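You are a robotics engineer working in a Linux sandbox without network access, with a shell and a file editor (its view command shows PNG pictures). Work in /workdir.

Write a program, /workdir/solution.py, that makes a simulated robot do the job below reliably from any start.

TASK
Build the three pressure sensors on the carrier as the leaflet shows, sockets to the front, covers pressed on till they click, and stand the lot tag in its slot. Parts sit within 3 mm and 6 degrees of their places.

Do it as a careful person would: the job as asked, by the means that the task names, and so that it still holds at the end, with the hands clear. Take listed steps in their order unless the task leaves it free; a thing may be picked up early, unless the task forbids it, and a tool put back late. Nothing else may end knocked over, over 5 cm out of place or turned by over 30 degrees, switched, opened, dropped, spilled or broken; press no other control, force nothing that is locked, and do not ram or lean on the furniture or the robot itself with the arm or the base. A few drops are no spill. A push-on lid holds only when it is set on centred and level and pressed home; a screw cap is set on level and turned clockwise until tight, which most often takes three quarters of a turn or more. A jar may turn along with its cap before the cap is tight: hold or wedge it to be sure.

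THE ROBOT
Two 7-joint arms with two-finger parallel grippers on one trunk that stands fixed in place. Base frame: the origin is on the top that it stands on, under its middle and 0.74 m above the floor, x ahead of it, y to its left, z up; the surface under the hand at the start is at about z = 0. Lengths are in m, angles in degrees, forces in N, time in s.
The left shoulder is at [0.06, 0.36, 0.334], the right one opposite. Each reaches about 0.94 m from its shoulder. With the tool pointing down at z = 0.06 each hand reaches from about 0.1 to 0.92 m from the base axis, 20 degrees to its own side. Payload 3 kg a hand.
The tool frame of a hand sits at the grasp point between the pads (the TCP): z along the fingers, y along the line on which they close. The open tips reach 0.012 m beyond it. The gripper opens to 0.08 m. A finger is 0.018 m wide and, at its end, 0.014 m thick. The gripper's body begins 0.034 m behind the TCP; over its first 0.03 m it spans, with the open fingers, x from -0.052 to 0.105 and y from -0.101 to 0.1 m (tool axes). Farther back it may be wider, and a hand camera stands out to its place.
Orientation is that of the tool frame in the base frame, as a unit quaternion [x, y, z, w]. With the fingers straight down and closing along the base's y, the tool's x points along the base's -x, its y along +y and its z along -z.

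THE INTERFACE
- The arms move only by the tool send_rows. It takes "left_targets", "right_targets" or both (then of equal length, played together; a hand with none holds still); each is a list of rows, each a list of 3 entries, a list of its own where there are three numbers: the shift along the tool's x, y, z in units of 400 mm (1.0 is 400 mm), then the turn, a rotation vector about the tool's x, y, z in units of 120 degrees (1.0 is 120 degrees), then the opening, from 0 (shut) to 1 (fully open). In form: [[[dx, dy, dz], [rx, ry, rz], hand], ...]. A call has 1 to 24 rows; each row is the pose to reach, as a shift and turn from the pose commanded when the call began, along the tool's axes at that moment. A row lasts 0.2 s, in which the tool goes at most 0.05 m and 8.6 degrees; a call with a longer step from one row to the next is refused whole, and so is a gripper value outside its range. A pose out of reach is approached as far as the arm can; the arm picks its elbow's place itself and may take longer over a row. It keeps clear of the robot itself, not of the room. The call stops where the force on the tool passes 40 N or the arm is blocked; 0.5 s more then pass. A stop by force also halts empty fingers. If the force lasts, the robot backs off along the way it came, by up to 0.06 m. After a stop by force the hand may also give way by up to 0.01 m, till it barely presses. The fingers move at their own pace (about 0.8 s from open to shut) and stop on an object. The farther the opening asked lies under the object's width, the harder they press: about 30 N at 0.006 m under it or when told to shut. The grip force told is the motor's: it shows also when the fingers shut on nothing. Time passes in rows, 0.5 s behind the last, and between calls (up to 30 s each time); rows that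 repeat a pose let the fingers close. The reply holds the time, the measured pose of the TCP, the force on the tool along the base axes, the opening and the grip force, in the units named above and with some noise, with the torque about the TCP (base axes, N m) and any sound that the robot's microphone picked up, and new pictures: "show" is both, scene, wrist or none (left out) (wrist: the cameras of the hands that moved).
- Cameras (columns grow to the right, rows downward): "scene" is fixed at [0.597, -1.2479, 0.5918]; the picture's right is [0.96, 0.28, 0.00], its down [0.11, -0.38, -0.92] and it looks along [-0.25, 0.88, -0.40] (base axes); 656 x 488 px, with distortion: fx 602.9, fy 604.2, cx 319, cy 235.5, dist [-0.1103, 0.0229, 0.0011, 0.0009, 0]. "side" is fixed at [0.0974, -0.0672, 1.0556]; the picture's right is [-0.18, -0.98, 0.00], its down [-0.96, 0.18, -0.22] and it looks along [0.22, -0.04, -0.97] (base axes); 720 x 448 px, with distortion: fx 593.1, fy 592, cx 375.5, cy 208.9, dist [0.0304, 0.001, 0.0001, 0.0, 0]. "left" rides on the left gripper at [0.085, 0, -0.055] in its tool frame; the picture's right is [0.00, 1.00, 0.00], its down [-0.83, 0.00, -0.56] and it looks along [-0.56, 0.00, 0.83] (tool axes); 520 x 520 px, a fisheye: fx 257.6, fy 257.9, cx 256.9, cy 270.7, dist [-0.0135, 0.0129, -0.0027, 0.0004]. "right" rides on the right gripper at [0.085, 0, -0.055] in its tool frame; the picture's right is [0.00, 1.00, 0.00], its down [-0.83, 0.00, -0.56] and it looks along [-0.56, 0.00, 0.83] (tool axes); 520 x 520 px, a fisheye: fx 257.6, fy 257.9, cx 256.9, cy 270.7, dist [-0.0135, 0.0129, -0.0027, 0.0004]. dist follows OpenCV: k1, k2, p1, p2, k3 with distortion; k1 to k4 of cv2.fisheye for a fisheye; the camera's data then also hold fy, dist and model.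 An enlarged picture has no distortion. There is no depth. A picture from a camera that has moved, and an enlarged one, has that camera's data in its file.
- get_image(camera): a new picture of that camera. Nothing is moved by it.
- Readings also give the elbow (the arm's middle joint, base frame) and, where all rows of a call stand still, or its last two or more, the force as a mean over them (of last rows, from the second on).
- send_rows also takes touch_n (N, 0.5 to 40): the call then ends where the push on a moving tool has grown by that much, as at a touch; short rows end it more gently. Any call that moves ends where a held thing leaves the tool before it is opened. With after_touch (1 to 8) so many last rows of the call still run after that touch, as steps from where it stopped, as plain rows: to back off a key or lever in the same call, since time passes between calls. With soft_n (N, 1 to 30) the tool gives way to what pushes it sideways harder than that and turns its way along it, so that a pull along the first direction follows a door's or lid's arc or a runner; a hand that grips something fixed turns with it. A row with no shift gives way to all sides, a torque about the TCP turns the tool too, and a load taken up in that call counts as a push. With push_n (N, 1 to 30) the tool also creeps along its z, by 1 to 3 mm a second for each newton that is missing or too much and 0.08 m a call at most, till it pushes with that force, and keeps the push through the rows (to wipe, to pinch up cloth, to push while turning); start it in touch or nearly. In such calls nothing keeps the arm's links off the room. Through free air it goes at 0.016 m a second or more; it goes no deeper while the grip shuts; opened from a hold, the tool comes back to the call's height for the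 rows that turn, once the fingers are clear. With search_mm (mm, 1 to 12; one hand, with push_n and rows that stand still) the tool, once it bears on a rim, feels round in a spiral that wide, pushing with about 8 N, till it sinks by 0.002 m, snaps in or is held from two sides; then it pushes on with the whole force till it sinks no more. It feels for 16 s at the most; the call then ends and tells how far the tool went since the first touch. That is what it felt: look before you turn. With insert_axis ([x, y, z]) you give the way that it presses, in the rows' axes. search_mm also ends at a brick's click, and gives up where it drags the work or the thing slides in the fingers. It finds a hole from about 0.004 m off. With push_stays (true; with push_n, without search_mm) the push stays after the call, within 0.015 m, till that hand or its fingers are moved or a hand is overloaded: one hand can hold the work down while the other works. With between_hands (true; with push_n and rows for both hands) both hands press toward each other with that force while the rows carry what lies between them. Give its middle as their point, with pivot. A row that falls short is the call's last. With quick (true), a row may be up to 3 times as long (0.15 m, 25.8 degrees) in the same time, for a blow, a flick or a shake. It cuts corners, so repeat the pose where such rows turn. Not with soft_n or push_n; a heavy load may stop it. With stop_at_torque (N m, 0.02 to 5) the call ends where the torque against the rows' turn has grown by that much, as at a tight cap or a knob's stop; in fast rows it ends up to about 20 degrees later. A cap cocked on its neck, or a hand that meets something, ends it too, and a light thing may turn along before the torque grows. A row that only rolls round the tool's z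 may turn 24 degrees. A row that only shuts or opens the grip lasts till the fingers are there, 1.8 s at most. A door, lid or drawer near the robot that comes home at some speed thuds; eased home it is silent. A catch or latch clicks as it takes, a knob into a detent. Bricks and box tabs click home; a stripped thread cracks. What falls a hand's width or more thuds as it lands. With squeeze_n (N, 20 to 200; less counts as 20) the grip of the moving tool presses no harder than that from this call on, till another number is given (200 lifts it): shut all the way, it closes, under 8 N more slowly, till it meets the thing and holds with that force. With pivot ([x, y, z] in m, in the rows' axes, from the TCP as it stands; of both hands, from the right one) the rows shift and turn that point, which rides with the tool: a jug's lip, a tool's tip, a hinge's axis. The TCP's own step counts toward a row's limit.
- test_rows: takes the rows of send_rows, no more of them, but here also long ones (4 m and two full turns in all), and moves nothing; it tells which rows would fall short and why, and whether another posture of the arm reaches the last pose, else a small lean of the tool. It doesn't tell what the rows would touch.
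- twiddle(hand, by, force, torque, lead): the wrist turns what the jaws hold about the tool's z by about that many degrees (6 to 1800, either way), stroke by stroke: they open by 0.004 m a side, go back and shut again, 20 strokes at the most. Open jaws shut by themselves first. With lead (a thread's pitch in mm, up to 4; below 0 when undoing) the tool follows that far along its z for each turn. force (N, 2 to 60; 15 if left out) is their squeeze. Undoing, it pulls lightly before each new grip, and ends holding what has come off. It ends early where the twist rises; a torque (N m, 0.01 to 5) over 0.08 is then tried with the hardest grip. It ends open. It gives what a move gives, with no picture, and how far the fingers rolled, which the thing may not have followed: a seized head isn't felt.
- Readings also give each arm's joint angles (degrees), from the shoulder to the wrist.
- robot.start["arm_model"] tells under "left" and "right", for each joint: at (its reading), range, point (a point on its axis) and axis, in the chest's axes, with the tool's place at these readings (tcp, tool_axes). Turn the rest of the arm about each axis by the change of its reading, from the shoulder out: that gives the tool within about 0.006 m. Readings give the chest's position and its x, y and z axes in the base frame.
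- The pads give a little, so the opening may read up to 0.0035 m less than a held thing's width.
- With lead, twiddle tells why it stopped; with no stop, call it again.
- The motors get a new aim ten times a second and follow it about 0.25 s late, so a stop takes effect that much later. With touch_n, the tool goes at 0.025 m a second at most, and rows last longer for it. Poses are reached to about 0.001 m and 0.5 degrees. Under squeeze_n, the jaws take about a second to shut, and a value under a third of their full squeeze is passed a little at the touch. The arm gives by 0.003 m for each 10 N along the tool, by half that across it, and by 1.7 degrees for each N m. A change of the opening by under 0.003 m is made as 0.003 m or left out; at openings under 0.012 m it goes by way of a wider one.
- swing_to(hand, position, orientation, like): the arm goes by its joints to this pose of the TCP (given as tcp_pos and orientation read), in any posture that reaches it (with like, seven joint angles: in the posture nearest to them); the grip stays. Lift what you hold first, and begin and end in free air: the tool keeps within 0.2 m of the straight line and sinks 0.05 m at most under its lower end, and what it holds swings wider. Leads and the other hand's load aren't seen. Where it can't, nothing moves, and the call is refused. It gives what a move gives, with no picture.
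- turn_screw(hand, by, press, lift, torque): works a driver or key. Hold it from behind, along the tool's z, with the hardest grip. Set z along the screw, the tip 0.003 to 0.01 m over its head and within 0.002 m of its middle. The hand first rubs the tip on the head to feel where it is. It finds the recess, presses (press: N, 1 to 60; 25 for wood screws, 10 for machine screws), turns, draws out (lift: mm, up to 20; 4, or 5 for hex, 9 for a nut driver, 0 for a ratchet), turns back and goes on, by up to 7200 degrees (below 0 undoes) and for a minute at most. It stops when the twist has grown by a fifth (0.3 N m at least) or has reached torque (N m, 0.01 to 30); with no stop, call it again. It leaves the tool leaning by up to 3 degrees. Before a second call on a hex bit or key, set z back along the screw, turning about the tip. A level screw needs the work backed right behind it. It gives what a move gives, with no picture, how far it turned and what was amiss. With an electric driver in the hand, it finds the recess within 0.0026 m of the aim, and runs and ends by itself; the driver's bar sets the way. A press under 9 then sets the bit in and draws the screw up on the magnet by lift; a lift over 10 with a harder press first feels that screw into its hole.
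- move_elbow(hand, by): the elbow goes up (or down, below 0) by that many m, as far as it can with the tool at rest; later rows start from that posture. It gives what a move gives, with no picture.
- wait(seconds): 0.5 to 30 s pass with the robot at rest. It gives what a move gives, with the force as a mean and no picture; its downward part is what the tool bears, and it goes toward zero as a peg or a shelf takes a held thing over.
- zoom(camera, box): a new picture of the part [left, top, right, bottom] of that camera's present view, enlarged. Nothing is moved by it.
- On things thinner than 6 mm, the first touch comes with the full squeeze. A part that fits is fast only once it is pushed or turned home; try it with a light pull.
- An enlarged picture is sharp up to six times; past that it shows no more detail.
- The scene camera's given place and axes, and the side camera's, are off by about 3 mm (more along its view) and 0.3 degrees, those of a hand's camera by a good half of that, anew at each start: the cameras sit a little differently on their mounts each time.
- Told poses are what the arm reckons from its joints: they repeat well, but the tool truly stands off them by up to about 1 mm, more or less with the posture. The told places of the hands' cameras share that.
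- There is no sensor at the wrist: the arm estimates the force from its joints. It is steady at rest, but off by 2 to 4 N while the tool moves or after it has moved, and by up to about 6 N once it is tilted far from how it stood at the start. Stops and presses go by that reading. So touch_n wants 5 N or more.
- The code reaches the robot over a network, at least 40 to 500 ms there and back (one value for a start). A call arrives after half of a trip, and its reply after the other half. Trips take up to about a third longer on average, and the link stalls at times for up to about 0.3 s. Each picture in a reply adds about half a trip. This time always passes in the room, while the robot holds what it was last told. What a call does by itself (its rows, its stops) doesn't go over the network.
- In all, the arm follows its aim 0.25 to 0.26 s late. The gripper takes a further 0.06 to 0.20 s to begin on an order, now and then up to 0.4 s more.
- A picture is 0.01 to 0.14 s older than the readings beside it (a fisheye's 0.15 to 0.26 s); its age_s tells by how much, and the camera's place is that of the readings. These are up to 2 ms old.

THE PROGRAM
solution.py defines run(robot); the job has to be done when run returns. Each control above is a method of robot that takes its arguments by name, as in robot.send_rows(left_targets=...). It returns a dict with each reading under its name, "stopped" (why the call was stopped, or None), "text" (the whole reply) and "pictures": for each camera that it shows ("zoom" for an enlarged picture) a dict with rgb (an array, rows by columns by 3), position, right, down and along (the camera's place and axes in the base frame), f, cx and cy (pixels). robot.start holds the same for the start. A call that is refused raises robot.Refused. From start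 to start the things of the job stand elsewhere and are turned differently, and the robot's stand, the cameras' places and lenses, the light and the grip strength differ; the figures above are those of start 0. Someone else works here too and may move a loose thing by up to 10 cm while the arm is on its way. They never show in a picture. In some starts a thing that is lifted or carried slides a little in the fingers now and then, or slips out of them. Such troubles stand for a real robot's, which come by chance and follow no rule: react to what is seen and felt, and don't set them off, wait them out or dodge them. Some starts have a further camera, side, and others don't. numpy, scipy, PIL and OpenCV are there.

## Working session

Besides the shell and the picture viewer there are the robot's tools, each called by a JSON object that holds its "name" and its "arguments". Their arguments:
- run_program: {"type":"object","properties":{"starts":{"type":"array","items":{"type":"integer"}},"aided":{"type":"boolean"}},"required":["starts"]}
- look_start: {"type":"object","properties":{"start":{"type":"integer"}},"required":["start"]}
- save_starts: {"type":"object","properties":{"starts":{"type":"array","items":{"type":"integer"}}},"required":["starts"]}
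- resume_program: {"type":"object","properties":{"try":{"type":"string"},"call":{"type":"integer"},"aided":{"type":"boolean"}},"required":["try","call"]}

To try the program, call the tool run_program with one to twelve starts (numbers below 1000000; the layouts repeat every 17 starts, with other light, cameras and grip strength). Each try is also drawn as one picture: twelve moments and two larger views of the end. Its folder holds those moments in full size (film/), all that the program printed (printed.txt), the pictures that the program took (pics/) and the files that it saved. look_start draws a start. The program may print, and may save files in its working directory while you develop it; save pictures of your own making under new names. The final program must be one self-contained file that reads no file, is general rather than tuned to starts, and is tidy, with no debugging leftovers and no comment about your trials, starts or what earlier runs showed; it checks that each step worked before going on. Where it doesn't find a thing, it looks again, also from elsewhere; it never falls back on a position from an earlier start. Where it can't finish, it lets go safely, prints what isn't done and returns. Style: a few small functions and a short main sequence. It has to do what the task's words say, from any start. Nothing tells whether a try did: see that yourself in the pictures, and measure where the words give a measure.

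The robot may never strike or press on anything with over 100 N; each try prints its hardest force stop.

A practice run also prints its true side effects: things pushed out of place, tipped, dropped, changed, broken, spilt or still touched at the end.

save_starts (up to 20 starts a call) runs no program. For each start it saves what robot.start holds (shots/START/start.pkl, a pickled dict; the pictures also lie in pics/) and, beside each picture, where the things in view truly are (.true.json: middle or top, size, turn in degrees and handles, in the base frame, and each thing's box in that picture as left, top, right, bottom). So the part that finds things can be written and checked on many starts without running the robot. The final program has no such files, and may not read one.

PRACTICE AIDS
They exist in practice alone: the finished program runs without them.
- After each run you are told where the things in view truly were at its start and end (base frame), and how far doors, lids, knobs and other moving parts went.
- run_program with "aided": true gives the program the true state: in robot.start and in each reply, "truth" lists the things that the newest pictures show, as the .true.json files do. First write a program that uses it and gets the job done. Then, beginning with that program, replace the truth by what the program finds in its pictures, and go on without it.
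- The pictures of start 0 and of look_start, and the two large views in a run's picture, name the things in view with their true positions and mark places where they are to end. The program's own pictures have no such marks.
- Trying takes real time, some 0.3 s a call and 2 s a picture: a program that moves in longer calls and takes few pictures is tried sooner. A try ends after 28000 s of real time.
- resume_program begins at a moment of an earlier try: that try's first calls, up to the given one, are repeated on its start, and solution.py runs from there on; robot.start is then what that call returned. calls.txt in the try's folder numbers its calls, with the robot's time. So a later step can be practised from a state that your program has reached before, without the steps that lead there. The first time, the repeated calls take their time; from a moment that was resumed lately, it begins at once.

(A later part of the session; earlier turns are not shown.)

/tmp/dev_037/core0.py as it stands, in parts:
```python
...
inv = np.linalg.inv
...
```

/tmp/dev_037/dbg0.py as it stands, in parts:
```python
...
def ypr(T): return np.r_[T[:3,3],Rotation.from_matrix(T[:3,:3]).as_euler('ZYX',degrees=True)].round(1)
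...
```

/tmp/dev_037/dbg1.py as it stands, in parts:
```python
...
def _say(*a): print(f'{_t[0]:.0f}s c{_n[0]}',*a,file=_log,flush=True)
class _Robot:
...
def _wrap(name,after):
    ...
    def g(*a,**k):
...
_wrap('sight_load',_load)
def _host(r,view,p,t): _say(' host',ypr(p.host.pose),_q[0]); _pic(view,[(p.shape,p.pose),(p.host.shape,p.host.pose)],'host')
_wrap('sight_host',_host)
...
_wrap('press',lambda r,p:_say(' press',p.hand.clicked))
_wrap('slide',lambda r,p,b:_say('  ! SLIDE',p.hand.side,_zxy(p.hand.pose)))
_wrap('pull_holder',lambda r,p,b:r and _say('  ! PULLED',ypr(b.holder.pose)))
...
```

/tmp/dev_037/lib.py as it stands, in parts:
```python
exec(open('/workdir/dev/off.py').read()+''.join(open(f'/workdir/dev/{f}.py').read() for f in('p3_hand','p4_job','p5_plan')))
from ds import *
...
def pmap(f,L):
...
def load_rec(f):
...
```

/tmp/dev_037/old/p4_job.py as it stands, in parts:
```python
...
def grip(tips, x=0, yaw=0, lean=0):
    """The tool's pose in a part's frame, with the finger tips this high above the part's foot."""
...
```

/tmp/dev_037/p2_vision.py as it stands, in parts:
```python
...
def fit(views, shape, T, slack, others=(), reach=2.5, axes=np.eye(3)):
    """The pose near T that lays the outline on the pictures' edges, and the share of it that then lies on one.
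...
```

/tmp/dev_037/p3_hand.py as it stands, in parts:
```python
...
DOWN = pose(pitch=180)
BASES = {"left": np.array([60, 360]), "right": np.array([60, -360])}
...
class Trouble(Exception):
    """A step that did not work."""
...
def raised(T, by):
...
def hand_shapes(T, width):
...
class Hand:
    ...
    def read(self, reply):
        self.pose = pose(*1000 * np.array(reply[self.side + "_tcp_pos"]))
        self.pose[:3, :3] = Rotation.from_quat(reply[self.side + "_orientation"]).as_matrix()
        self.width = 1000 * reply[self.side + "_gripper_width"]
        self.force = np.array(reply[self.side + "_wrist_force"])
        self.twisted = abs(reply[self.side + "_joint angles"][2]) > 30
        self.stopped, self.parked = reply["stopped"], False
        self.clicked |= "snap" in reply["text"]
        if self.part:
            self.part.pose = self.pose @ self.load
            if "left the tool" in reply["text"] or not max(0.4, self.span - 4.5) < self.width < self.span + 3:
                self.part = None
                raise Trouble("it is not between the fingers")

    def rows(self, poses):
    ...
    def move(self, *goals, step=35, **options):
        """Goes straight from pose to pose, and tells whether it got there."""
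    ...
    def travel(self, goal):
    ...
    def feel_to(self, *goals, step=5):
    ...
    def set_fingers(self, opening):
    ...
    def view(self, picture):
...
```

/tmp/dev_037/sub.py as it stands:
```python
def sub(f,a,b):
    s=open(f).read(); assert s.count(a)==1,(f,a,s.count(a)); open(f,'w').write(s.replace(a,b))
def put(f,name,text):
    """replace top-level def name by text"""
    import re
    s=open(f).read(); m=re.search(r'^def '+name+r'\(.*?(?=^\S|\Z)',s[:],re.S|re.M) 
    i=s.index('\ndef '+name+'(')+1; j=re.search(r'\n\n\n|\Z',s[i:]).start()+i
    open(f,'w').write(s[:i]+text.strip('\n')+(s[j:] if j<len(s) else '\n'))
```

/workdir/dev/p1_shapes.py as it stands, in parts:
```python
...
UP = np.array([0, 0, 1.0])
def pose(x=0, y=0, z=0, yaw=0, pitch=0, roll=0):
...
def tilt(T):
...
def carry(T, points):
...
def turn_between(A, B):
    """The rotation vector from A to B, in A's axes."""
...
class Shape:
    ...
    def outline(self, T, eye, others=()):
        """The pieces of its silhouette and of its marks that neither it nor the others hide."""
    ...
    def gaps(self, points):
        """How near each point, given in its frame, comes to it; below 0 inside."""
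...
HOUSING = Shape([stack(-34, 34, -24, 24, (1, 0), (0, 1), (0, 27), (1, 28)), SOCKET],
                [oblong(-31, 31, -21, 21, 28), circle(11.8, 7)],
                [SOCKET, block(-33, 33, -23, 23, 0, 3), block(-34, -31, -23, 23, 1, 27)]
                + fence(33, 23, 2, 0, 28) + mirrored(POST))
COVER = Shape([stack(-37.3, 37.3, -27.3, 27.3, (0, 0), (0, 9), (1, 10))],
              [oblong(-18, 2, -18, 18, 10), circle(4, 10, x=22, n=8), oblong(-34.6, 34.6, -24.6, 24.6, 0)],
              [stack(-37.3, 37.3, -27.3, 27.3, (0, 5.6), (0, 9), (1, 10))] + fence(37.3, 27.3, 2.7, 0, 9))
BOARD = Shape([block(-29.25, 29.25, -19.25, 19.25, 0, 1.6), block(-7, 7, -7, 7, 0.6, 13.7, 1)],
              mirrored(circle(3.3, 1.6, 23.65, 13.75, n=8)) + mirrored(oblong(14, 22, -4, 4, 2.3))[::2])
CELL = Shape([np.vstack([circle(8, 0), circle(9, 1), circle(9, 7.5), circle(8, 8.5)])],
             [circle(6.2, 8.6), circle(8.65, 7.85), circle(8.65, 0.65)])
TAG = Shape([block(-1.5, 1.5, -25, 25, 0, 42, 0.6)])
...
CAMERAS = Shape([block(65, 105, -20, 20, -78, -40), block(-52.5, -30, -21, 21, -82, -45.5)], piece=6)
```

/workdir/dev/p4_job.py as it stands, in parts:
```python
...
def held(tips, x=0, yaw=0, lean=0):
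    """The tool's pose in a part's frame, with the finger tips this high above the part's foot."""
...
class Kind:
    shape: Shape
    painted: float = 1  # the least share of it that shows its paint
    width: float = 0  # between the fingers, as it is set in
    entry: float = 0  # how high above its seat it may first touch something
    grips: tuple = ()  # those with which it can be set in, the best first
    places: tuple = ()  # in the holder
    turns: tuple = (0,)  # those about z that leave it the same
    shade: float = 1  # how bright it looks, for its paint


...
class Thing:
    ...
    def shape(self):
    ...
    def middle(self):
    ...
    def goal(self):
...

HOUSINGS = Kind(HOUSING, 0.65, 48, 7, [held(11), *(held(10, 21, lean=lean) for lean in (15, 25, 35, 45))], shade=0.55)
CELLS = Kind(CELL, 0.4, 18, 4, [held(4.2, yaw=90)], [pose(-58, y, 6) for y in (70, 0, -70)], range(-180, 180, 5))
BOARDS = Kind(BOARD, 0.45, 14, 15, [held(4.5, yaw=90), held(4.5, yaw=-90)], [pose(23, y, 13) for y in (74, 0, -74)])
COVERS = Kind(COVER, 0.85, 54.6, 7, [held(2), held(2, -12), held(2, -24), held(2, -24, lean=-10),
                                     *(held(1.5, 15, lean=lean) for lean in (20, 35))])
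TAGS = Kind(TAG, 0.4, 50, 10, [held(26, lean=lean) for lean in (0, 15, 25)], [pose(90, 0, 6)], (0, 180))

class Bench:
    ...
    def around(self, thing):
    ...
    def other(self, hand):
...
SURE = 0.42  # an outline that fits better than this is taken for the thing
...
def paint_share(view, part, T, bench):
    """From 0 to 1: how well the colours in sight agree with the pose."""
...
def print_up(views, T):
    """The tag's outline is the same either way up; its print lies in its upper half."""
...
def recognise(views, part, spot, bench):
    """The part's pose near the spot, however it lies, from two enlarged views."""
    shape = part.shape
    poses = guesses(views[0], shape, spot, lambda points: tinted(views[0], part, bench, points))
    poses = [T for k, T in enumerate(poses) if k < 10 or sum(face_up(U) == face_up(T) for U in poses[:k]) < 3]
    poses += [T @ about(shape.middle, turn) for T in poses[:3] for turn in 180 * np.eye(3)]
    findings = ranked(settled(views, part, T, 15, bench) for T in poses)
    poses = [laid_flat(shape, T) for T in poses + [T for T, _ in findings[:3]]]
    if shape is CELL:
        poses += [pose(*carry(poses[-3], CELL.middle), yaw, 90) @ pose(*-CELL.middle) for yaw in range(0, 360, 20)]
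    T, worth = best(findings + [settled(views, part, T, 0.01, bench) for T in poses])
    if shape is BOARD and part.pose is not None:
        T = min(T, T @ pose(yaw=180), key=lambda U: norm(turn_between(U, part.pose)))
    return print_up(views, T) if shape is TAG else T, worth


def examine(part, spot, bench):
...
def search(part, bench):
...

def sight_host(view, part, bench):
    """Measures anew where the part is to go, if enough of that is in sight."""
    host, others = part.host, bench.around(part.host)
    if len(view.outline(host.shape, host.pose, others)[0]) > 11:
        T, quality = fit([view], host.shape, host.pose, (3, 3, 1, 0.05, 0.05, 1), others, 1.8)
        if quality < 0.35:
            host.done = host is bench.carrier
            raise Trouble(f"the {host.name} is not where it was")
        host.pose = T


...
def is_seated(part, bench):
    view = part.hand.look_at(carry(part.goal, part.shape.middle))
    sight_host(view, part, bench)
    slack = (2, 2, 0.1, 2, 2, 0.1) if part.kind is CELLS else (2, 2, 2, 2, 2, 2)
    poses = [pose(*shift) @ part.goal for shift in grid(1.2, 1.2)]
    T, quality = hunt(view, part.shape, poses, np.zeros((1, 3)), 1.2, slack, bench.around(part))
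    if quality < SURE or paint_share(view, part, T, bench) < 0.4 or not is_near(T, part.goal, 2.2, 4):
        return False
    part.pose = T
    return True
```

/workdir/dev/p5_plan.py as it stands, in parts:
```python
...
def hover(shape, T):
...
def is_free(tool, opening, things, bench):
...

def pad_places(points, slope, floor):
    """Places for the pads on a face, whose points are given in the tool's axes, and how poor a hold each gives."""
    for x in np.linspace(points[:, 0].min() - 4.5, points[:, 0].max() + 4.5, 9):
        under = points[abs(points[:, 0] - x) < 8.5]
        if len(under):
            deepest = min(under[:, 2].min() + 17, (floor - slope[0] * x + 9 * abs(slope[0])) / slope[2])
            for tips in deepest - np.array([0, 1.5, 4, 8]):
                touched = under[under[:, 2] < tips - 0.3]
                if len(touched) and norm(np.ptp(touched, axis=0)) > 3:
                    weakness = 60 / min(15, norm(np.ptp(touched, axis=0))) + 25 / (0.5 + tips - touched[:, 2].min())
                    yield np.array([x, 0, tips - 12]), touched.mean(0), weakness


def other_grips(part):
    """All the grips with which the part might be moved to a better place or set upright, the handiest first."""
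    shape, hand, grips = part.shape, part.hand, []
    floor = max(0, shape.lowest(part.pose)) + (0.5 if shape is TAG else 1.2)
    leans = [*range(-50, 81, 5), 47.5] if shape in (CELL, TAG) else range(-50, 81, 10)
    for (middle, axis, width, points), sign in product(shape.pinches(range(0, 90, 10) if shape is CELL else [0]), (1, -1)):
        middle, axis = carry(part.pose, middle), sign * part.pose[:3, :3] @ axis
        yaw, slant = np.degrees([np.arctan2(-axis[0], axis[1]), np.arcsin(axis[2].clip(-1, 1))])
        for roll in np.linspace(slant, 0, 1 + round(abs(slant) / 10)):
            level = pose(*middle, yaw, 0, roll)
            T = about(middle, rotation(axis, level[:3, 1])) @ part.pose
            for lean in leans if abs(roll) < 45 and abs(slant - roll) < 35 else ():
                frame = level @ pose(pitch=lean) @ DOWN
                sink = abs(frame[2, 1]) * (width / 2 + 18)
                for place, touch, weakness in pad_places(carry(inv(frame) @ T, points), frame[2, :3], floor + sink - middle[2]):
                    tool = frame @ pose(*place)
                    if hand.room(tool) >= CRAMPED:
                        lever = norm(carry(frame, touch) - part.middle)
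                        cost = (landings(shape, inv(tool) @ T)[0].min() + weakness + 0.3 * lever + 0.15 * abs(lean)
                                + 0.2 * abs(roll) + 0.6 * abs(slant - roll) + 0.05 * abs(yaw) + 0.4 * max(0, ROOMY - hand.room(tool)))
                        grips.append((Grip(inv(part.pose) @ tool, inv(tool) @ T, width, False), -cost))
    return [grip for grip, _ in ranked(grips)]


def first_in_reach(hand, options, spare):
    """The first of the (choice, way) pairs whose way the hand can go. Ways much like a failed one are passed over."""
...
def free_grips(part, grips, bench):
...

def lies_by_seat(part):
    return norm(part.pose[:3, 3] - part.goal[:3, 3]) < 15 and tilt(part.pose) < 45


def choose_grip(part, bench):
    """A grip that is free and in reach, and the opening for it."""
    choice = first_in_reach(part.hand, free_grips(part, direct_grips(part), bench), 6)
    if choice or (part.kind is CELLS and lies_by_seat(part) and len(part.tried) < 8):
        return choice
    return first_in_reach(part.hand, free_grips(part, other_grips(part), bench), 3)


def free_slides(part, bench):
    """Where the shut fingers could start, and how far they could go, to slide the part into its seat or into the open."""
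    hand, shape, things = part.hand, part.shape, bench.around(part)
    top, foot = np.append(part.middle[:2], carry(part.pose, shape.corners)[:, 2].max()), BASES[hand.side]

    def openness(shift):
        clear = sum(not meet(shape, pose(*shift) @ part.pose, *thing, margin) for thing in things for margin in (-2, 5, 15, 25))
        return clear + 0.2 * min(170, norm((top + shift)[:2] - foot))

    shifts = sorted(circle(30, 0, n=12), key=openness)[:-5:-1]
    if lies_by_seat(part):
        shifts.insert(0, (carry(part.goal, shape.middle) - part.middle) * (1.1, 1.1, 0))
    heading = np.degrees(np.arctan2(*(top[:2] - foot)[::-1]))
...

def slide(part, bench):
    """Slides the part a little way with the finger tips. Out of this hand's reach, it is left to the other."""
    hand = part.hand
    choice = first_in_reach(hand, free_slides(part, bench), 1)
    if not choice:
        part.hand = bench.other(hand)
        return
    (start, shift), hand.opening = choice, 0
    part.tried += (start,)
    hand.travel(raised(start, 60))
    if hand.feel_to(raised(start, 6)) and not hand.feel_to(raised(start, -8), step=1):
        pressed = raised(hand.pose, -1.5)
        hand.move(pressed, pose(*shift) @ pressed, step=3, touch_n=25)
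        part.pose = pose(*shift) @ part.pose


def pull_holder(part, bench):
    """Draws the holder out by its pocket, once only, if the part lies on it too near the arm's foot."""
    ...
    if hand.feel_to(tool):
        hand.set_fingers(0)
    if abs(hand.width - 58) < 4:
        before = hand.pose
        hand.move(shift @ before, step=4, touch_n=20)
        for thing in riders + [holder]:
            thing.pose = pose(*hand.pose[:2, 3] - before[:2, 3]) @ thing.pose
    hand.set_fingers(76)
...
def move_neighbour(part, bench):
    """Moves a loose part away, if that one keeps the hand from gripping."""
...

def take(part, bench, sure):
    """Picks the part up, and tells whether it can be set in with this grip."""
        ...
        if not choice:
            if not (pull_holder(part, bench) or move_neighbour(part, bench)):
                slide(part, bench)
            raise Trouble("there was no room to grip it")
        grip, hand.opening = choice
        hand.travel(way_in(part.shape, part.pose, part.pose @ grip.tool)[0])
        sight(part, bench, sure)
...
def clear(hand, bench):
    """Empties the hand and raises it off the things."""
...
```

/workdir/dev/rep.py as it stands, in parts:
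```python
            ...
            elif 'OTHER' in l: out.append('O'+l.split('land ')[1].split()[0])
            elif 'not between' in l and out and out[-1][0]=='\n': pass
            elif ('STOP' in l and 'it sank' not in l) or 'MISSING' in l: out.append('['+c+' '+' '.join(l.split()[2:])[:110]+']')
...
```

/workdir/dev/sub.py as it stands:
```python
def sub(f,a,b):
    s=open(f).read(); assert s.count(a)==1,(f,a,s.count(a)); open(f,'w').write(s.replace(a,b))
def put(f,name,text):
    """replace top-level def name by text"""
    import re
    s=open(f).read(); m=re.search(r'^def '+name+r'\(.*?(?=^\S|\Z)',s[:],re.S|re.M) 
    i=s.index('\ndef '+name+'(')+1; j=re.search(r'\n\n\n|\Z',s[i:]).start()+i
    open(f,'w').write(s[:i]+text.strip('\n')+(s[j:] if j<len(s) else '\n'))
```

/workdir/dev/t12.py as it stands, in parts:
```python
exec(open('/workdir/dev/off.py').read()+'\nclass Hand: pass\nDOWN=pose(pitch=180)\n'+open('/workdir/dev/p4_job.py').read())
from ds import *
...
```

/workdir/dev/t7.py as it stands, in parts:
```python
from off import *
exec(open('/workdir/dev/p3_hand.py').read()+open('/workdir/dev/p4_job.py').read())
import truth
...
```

View /workdir/v/a.png

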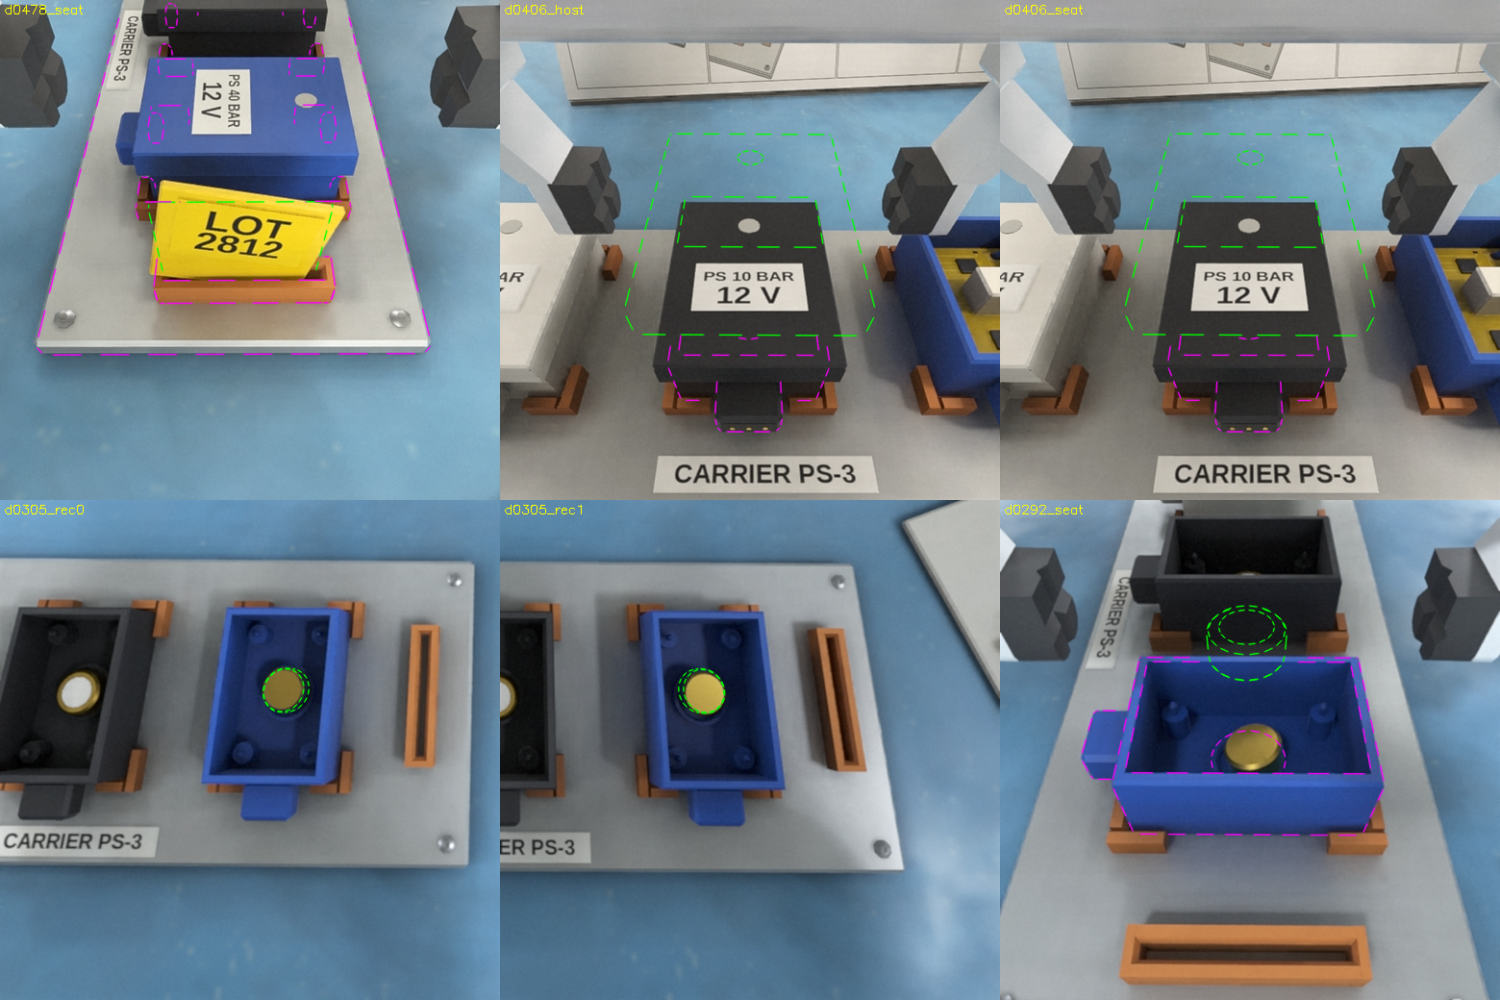

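```bash
cd /workdir; python3 - <<'E'
import glob,re,numpy as np,collections
D=collections.defaultdict(list); H=collections.defaultdict(list)
for f in glob.glob('runs/0[23]*/log.txt'):
    if int(f[5:8])<27: continue
    L=open(f).read().split('\n')
    for i,l in enumerate(L):
        m=re.search(r'c\d+  SEATED (.*?) \[(.*?)\] (\S+)(.*)',l)
        if m:
            k='cell' if m[1].startswith('cell') else m[1].split()[-1]; p=np.array(m[2].split(),float)
            t=re.search(r'tilt (\d+)',m[4])
            D[k].append((float(m[3]),round(float(np.linalg.norm(p[:3])),1),round(float(np.linalg.norm(p[3:])),1),t and int(t[1]),m[1][:5],f[5:-8],l.split()[1]))
        m=re.search(r' host \[.*\] (\S+)',l)
        if m and ' load' in L[i-1]: H['x'].append(float(m[1]))
for k,v in D.items():
    v.sort(key=lambda r:r[0]); print(k,len(v),'q',np.percentile([r[0] for r in v],[0,5,25,50]).round(2),'dist max',max(r[1] for r in v),'ang max',max(r[2] for r in v)); print('   ',v[:4]); print('   tilted',[r for r in v if r[3]])
print(np.percentile(H['x'],[0,1,5,25,50]))
E
```

```text
housing 81 q [0.39 0.93 0.95 0.96] dist max 1.1 ang max 0.5
    [(0.39, 1.0, 0.5, 0, 'black', '038_start12', 'c413'), (0.92, 0.5, 0.1, 0, 'black', '037_start10', 'c307'), (0.93, 0.5, 0.0, 0, 'black', '027_start0', 'c96'), (0.93, 0.5, 0.1, 0, 'black', '038_start9', 'c131')]
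   tilted []
cell 64 q [0.38 0.41 0.6  0.63] dist max 1.7 ang max 2.1
    [(0.38, 0.4, 0.7, 0, 'cell ', '028_start6', 'c220'), (0.41, 0.8, 0.6, 0, 'cell ', '038_start14', 'c133'), (0.41, 0.9, 1.4, 0, 'cell ', '030_start1', 'c149'), (0.41, 0.7, 1.1, 0, 'cell ', '028_start13', 'c152')]
   tilted []
board 54 q [0.58 0.65 0.72 0.78] dist max 1.0 ang max 1.4
    [(0.58, 0.7, 0.8, 0, 'yello', '038_start14', 'c322'), (0.61, 0.6, 0.1, 0, 'yello', '030_start1', 'c438'), (0.64, 0.7, 0.7, 0, 'yello', '037_start10', 'c632'), (0.66, 0.6, 0.2, 0, 'yello', '029_start13', 'c423')]
   tilted []
cover 51 q [0.75 0.81 0.88 0.93] dist max 1.3 ang max 0.6
    [(0.75, 0.4, 0.1, 0, 'white', '028_start0', 'c330'), (0.78, 0.4, 0.1, 0, 'white', '030_start4', 'c410'), (0.79, 0.5, 0.1, 0, 'white', '027_start0', 'c492'), (0.83, 0.2, 0.2, 0, 'white', '037_start7', 'c695')]
   tilted []
tag 16 q [0.4  0.81 0.98 0.99] dist max 2.0 ang max 2.9
    [(0.4, 2.0, 0.6, 13, 'lot t', '038_start12', 'c478'), (0.95, 0.7, 0.4, 0, 'lot t', '038_start11', 'c881'), (0.95, 1.3, 2.9, 4, 'lot t', '027_start1', 'c521'), (0.96, 0.5, 0.5, 1, 'lot t', '030_start4', 'c500')]
   tilted [(0.4, 2.0, 0.6, 13, 'lot t', '038_start12', 'c478'), (0.95, 1.3, 2.9, 4, 'lot t', '027_start1', 'c521'), (0.96, 0.5, 0.5, 1, 'lot t', '030_start4', 'c500'), (0.99, 0.7, 0.3, 1, 'lot t', '038_start14', 'c500'), (0.99, 0.5, 0.2, 1, 'lot t', '037_start8', 'c534'), (1.0, 0.8, 0.8, 1, 'lot t', '030_start1', 'c580'), (1.0, 0.5, 0.5, 1, 'lot t', '029_start13', 'c555')]
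[0.47   0.5874 0.68   0.76   0.82  ]
```

```bash
cd /workdir; cat > /tmp/e.py <<'E'
import sys; sys.path.insert(0,'/workdir/dev')
from sub import *
f='/workdir/dev/p4_job.py'
sub(f,'''    painted: float = 1  # the least share of it that shows its paint
''','''    painted: float = 1  # the least share of it that shows its paint
    crisp: float = 1  # the least share of its outline that shows when it is in its seat
''')
sub(f,'Kind(HOUSING, 0.65, 48,','Kind(HOUSING, 0.65, 0.65, 48,')
sub(f,'Kind(CELL, 0.4, 18,','Kind(CELL, 0.4, 0.42, 18,')
sub(f,'Kind(BOARD, 0.45, 14,','Kind(BOARD, 0.45, 0.5, 14,')
sub(f,'Kind(COVER, 0.85, 54.6,','Kind(COVER, 0.85, 0.62, 54.6,')
sub(f,'''                                     *(held(1.5, 15''','''                                           *(held(1.5, 15''')
sub(f,'Kind(TAG, 0.4, 50,','Kind(TAG, 0.4, 0.75, 50,')
put(f,'sight_host','''
def sight_host(view, part, T, bench):
    """Measures anew where the part is to go, with the part at T. Tells whether its host is still there."""
    host = part.host
    others = [(part.shape, T)] + [other for other in bench.around(host) if other[1] is not part.pose]
    if len(view.outline(host.shape, host.pose, others)[0]) < 12:
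        return True
    found, quality = fit([view], host.shape, host.pose, (3, 3, 1, 0.05, 0.05, 1), others, 1.8)
    if quality > 0.35:
        host.pose = found
    return quality > 0.35
''')
sub(f,'''    sight_host(view, part, bench)
    slack''','''    sight_host(view, part, part.goal, bench)
    slack''')
sub(f,'if quality < SURE or paint_share(view, part, T, bench) < 0.4','if quality < part.kind.crisp or paint_share(view, part, T, bench) < 0.4')
sub(f,'''    if shape is BOARD and part.pose is not None:
        T = min(T, T @ pose(yaw=180), key=lambda U: norm(turn_between(U, part.pose)))
    return print_up(views, T) if shape is TAG else T, worth''','''    if shape is BOARD and part.pose is not None:
        T = min(T, T @ pose(yaw=180), key=lambda U: norm(turn_between(U, part.pose)))
    if shape is CELL:
        T = T @ pose(yaw=np.degrees(np.arctan2(T[0, 1], T[0, 0])))
    return print_up(views, T) if shape is TAG else T, worth''')
f='/workdir/dev/p3_hand.py'
sub(f,'''            if "left the tool" in reply["text"] or not max(0.4, self.span - 4.5) < self.width < self.span + 3:
                self.part = None
                raise Trouble("it is not between the fingers")
''','''            if "left the tool" in reply["text"] or not self.spans(self.span):
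                self.part = None
                raise Trouble("it slipped out of the fingers")

    def spans(self, width):
        return max(0.4, width - 4.5) < self.width < width + 3
''')
f='/workdir/dev/p5_plan.py'
sub(f,'''        sight_host(view, part, bench)
''','''        if not sight_host(view, part, part.pose, bench):
            part.host.done = part.host is bench.carrier
            raise Trouble(f"the {part.host.name} is not where it was")
''')
sub(f,'''    hand.set_fingers(0)
    hand.part, hand.span''','''    hand.set_fingers(0)
    if not hand.spans(grip.width):
        hand.set_fingers(max(opening, hand.width + 4))
        hand.move(near, above)
        raise Trouble("the fingers missed it")
    hand.part, hand.span''')
sub(f,'''        grip, hand.opening = choice
''','''        grip, opening = choice
        hand.opening = opening
''')
sub(f,'''            if not (pull_holder(part, bench) or move_neighbour(part, bench)):
                slide(part, bench)
''','''            make_room(part, bench)
''')
sub(f,'''def take(''','''def make_room(part, bench):
    """Does something about a part that can't be gripped. Out of this hand's reach, it is left to the other."""
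    helped = pull_holder(part, bench) or move_neighbour(part, bench) or slide(part, bench)
    if not helped and not 160 < norm(part.middle[:2] - BASES[part.hand.side]) < 750:
        part.hand = bench.other(part.hand)


def take(''')
put(f,'slide','''
def slide(part, bench):
    """Slides the part a little way with the finger tips."""
    hand = part.hand
    choice = first_in_reach(hand, free_slides(part, bench), 1)
    if not choice:
        return False
    (start, shift), hand.opening = choice, 0
    part.tried += (start,)
    hand.travel(raised(start, 60))
    if hand.feel_to(raised(start, 6)) and not hand.feel_to(raised(start, -8), step=1):
        pressed = raised(hand.pose, -1.5)
        hand.move(pressed, pose(*shift) @ pressed, step=3, touch_n=25)
        part.pose = pose(*shift) @ part.pose
    return True
''')
sub(f,'def pad_places(points, slope, floor):','def pad_places(points, slope, floor, count):')
sub(f,'points[:, 0].max() + 4.5, 9):','points[:, 0].max() + 4.5, count):')
sub(f,'def other_grips(part):','def other_grips(part, fineness):')
sub(f,'''                for place, touch, weakness in pad_places(carry(inv(frame) @ T, points), frame[2, :3], floor + sink - middle[2]):''',
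'''                face = carry(inv(frame) @ T, points)
                for place, touch, weakness in pad_places(face, frame[2, :3], floor + sink - middle[2], fineness):''')
sub(f,'''    return first_in_reach(part.hand, free_grips(part, other_grips(part), bench), 3)''',
'''    for fineness in (9, 32) if part.kind is CELLS else (9,):
        choice = choice or first_in_reach(part.hand, free_grips(part, other_grips(part, fineness), bench), 3)
    return choice''')
f='/workdir/dev/dbg1.py'
sub(f,"def _host(r,view,p,t): _say(' host',","def _host(r,view,p,T,t): _say(' host' if r else '  ! host weak',")
sub(f,"_wrap('slide',lambda r,p,b:_say('  ! SLIDE',","_wrap('slide',lambda r,p,b:_say('  ! SLIDE',r,")
sub(f,"_l=[0]\n","def _huntq(r,*a): _q[0]=round(float(r[1]),2)\n_wrap('hunt',_huntq)\n_l=[0]\n")
sub('/workdir/dev/rep.py',"'not between' in l","'slipped out' in l")
E
python3 /tmp/e.py; cat dev/only_cells.py; cat > dev/t34.py <<'E'
exec(open('/workdir/dev/lib.py').read())
d,b,p,V=load_rec('/workdir/runs/038_start11/rec0305.pkl'); H=p.host.pose
def zxy(T): return np.r_[T[:3,3],Rotation.from_matrix((T@DOWN)[:3,:3]).as_euler('ZXY',degrees=True)].round()
def case(a):
    x,y,z,pitch,roll=a; p.pose=H@pose(x,y,z,0,pitch,roll)@pose(*-CELL.middle); t0=time.time(); g=choose_grip(p,b); s=list(islice(free_slides(p,b),1))
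    return f"{a} {g and (g[0].direct,zxy(inv(H)@p.pose@g[0].tool),round(g[0].width),round(g[1]))} slide {s and (zxy(inv(H)@s[0][0][0]),s[0][0][1].round())} {time.time()-t0:.0f}s"
from itertools import islice
for r in pmap(case,[(2,-2.3,9.4,0,180),(0,0,7.75,0,180),(4,1,10,15,180),(3,0,10,15,0),(0,3,10,0,-15),(0,0,12,90,0),(0,0,12,0,90),(8,0,11.25,0,0),(0,7,11.25,0,0),(14,0,10.5,30,0),(21.4,0,7.25,0,0)]): print(r)
E
time python3 dev/t34.py
```

```text
_m2=mount
def mount(p,b,lost=False):
    if p.name=='cell of the white housing': _m2(p,b,lost)
(2, -2.3, 9.4, 0, 180) (False, array([  2.,   1.,  21., -90.,   0., -10.]), 18, 25) slide [] 5s
(0, 0, 7.75, 0, 180) None slide [] 50s
(4, 1, 10, 15, 180) None slide [] 93s
(3, 0, 10, 15, 0) None slide (array([ 3.,  0., 28., 90., -0.,  0.]), array([-3.,  0., -0.])) 0s
(0, 3, 10, 0, -15) None slide (array([-0.,  3., 28., 90., -0.,  0.]), array([-0., -3., -0.])) 0s
(0, 0, 12, 90, 0) (False, array([-0.,  1., 22., 90., -0., 25.]), 8, 16) slide (array([-0., -2., 36., 82., -0., 30.]), array([ -0., -31.,   0.])) 14s
(0, 0, 12, 0, 90) (False, array([-0.,  3., 22., 90.,  0., 15.]), 18, 25) slide (array([-0., -2., 36., 82., -0., 30.]), array([ -0., -31.,   0.])) 4s
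(8, 0, 11.25, 0, 0) None slide (array([ 8.,  0., 28., 90., -0.,  0.]), array([-9.,  0., -0.])) 0s
(0, 7, 11.25, 0, 0) None slide (array([-0.,  7., 28., 90., -0.,  0.]), array([-0., -8., -0.])) 0s
(14, 0, 10.5, 30, 0) None slide (array([14.,  0., 30., 90., -0.,  0.]), array([-15.,   0.,  -0.])) 0s
(21.4, 0, 7.25, 0, 0) None slide [] 49s
real	1m59.472s
user	3m35.952s
sys	0m0.188s
```

```bash
cd /workdir; cat > dev/t35.py <<'E'
exec(open('/workdir/dev/lib.py').read())
d,b,p,V=load_rec('/workdir/runs/038_start11/rec0305.pkl'); H=p.host.pose
p.pose=H@pose(0,0,7.75,0,0,180)@pose(*-CELL.middle)
print(ypr(H))
for tips in (7.7,8.7):
  for op in (21,25):
    print(tips,op,[(y,is_free(H@pose(0,y)@held(tips,yaw=90),op,b.around(p),b)) for y in (-1,-.5,0,.5,1)])
    T=H@held(tips,yaw=90)
    for sh,U in hand_shapes(T,op)+[(CAMERAS,T)]: print('  ',round(sh.gaps(carry(inv(U)@H,HOUSING.points)).min(),2),round(HOUSING.gaps(carry(inv(H)@U,sh.points)).min(),2),end='')
    print()
G=other_grips(p,32); print(len(G))
for g in G:
    T=inv(H)@p.pose@g.tool; e=Rotation.from_matrix((T@DOWN)[:3,:3]).as_euler('ZXY',degrees=True)
    if abs(abs(e[0])-90)<3 and abs(e[2])<1 and abs(T[1,3])<.8: print(T[:3,3].round(1),e.round(),g.width,is_free(H@T,21,b.around(p),b),is_free(H@T,21,[(CELL,p.pose)],b))
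E
python3 dev/t35.py
```

```text
[ 285.05 -193.53    8.47   -0.23    0.24    0.08]
7.7 21 [(-1, False), (-0.5, np.True_), (0, np.True_), (0.5, np.True_), (1, False)]
   26.7 26.7   0.7 1.25   0.7 1.25   37.2 37.2
7.7 25 [(-1, False), (-0.5, np.True_), (0, np.True_), (0.5, np.True_), (1, False)]
   26.7 26.7   0.7 1.35   0.7 1.35   37.2 37.2
8.7 21 [(-1, False), (-0.5, np.True_), (0, np.True_), (0.5, np.True_), (1, False)]
   27.7 27.7   1.25 1.25   1.25 1.25   38.2 38.2
8.7 25 [(-1, False), (-0.5, np.True_), (0, np.True_), (0.5, np.True_), (1, False)]
   27.7 27.7   1.25 1.35   1.25 1.35   38.2 38.2
22205
[ 0.   0.5 16.8] [90.  0.  0.] 18.231318853150533 False True
[ 0.   0.5 16.8] [-90.   0.  -0.] 18.231318853150533 False True
[ 0.   0.2 16.8] [90.  0.  0.] 18.231318853150533 False True
[ 0.   0.2 16.8] [-90.   0.  -0.] 18.231318853150533 False True
[ 0.  -0.2 16.8] [90.  0.  0.] 18.231318853150533 False True
[ 0.  -0.2 16.8] [-90.   0.  -0.] 18.231318853150533 False True
[ 0.  -0.5 16.8] [90.  0.  0.] 18.231318853150533 False True
[ 0.  -0.5 16.8] [-90.   0.  -0.] 18.231318853150533 False True
[-0.   0.5 18.3] [90.  0.  0.] 18.231318853150533 False True
[-0.   0.5 18.3] [-90.   0.  -0.] 18.231318853150533 False True
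[-0.   0.2 18.3] [90.  0.  0.] 18.231318853150533 False True
[-0.   0.2 18.3] [-90.   0.  -0.] 18.231318853150533 False True
[ 0.  -0.2 18.3] [90.  0.  0.] 18.231318853150533 False True
[ 0.  -0.2 18.3] [-90.   0.  -0.] 18.231318853150533 False True
[ 0.  -0.5 18.3] [90.  0.  0.] 18.231318853150533 False True
[ 0.  -0.5 18.3] [-90.   0.  -0.] 18.231318853150533 False True
```

```bash
cd /workdir; cat > /tmp/e.py <<'E'
import sys; sys.path.insert(0,'/workdir/dev')
from sub import *
f='/workdir/dev/p5_plan.py'
sub(f,'np.array([0, 1.5, 4, 8])','np.array([0, 1.5, 3, 5, 8])')
sub(f,'norm(np.ptp(touched, axis=0)) > 3:','norm(np.ptp(touched, axis=0)) > 2.5:')
put(f,'lies_by_seat','''
def off_seat(part):
    return part.middle - carry(part.goal, part.shape.middle)
''')
sub(f,'''    if choice or (part.kind is CELLS and lies_by_seat(part) and len(part.tried) < 8):
        return choice
''','''    if part.kind is CELLS and norm(off_seat(part)) < 15 and tilt(part.pose) < 45 and len(part.tried) < 8:
        return choice
''')
sub(f,'''    if lies_by_seat(part):
        shifts.insert(0, (carry(part.goal, shape.middle) - part.middle) * (1.1, 1.1, 0))''','''    if norm(off_seat(part)) < 15:
        shifts.insert(0, off_seat(part) * (-1.1, -1.1, 0))''')
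E
python3 /tmp/e.py; sed -i 's/(2,-2.3,9.4,0,180),//; s/,(3,0,10,15,0),(0,3,10,0,-15),(0,0,12,90,0),(0,0,12,0,90),(8,0,11.25,0,0),(0,7,11.25,0,0),(14,0,10.5,30,0),(21.4,0,7.25,0,0)/,(7,2,11.25,0,180),(0,6,11.25,0,180)/' dev/t34.py; python3 dev/t34.py
cat > dev/offcell.py <<'E'


# ======== practice: let cells go off their seats
_rng=np.random.default_rng(); _seen=set()
_lower0=lower
def lower(part,goal,entry,feel_round=False):
    if feel_round and part.kind is CELLS and part.name not in _seen:
        _seen.add(part.name); h=part.hand; dx=_rng.choice([-1,1])*_rng.uniform(2.5,5); dy=_rng.uniform(-4,4)
        h.move(hover(part.shape,goal)@inv(h.load)); h.feel_to(pose(dx,dy,14)@goal@inv(h.load)); _say('    FELL',part.name,np.round([dx,dy],1))
        return 0
    return _lower0(part,goal,entry,feel_round)
_m2=mount
def mount(p,b,lost=False):
    if p.kind is CELLS:
        try: _m2(p,b,lost)
        except Trouble as e: _say('  ! GAVE UP',e); clear(p.hand,b)
E
ls runs/038_start14/state* | head -5; python3 dev/resume.py $(ls runs/038_start14/state* | sed -n 4p) offcell.py
```

```text
(0, 0, 7.75, 0, 180) (False, array([-0.,  1., 22., 90.,  0., 35.]), 18, 25) slide (array([-0.,  0., 24., 90., -0.,  0.]), array([-0., -0., -0.])) 6s
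(4, 1, 10, 15, 180) None slide (array([ 4.,  1., 28., 90., -0.,  0.]), array([-4., -1.,  0.])) 133s
(7, 2, 11.25, 0, 180) None slide (array([ 7.,  2., 28., 90., -0.,  0.]), array([-8., -2.,  0.])) 71s
(0, 6, 11.25, 0, 180) (False, array([ -0.,   4.,  25., -90.,   0., -20.]), 18, 25) slide (array([-0.,  6., 28., 90., -0.,  0.]), array([-0., -7.,  0.])) 5s
runs/038_start14/state0047.pkl
runs/038_start14/state0067.pkl
runs/038_start14/state0090.pkl
runs/038_start14/state0113.pkl
runs/038_start14/state0133.pkl
```

{"name": "resume_program", "arguments": {"try": "038_start14", "call": 113, "aided": true}}

```text
start 14: the program ran to its end; ended at 6382 s after 2568 calls; force stops 0; side effects: none; picture: runs/039_start14/film.png
truly, at the start (base frame, m): lot tag middle [0.472, -0.266, 0.027], turned -94.0 degrees; white sensor housing middle [0.195, 0.412, 0.014], turned -84.0 degrees; pressure cell middle [0.329, -0.186, 0.01], turned -94.0 degrees; red sensor board middle [0.4, -0.336, 0.02], turned -94.0 degrees; black sensor housing middle [0.142, 0.489, 0.014], turned -81.0 degrees; pressure cell middle [0.324, -0.256, 0.01], turned -94.0 degrees; green sensor board middle [0.41, -0.188, 0.02], turned -94.0 degrees; blue sensor housing middle [0.26, 0.341, 0.014], turned -87.0 degrees; pressure cell middle [0.319, -0.326, 0.01], turned -94.0 degrees; yellow sensor board middle [0.405, -0.262, 0.02], turned -94.0 degrees; white sensor cover middle [0.515, 0.44, 0.005], turned -87.0 degrees; black sensor cover middle [0.438, 0.297, 0.005], turned -94.0 degrees; blue sensor cover middle [0.361, 0.46, 0.005], turned -62.0 degrees; leaflet middle [0.623, 0.113, 0.133], turned -95.0 degrees; sensor parts holder middle [0.382, -0.26, 0.008],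 turned -94.0 degrees
truly, at the end (base frame, m): lot tag middle [0.472, -0.266, 0.027], turned -94.0 degrees; white sensor housing middle [0.278, 0.185, 0.022], turned -90.0 degrees; pressure cell middle [0.285, 0.185, 0.016], turned -131.0 degrees; red sensor board middle [0.4, -0.336, 0.02], turned -94.0 degrees; black sensor housing middle [0.278, 0.095, 0.022], turned -90.0 degrees; pressure cell middle [0.284, 0.093, 0.021], turned -102.0 degrees; green sensor board middle [0.41, -0.188, 0.02], turned -94.0 degrees; blue sensor housing middle [0.278, 0.005, 0.022], turned -90.0 degrees; pressure cell middle [0.292, 0.107, 0.021], turned -70.0 degrees; yellow sensor board middle [0.405, -0.262, 0.02], turned -94.0 degrees; white sensor cover middle [0.515, 0.44, 0.005], turned -87.0 degrees; black sensor cover middle [0.438, 0.297, 0.005], turned -94.0 degrees; blue sensor cover middle [0.361, 0.46, 0.005], turned -62.0 degrees; sensor parts holder middle [0.382, -0.26, 0.008], turned -94.0 degrees
cell of the black housing: it is not in its seat
cell of the black housing: it is not in its seat
cell of the black housing: it is not in its seat
cell of the black housing: it is nowhere to be seen
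cell of the black housing: it is nowhere to be seen
cell of the black housing: it is nowhere to be seen
cell of the black housing: it is nowhere to be seen
cell of the black housing: it is nowhere to be seen
cell of the black housing: it is nowhere to be seen
cell of the black housing: it is nowhere to be seen
cell of the blue housing: it is nowhere to be seen
cell of the blue housing: it is nowhere to be seen
cell of the blue housing: it is nowhere to be seen
cell of the blue housing: it is nowhere to be seen
cell of the blue housing: it is nowhere to be seen
cell of the blue housing: it is nowhere to be seen
cell of the blue housing: it is nowhere to be seen
cell of the blue housing: it is nowhere to be seen
cell of the blue housing: it is nowhere to be seen
cell of the blue housing: it is nowhere to be seen
```

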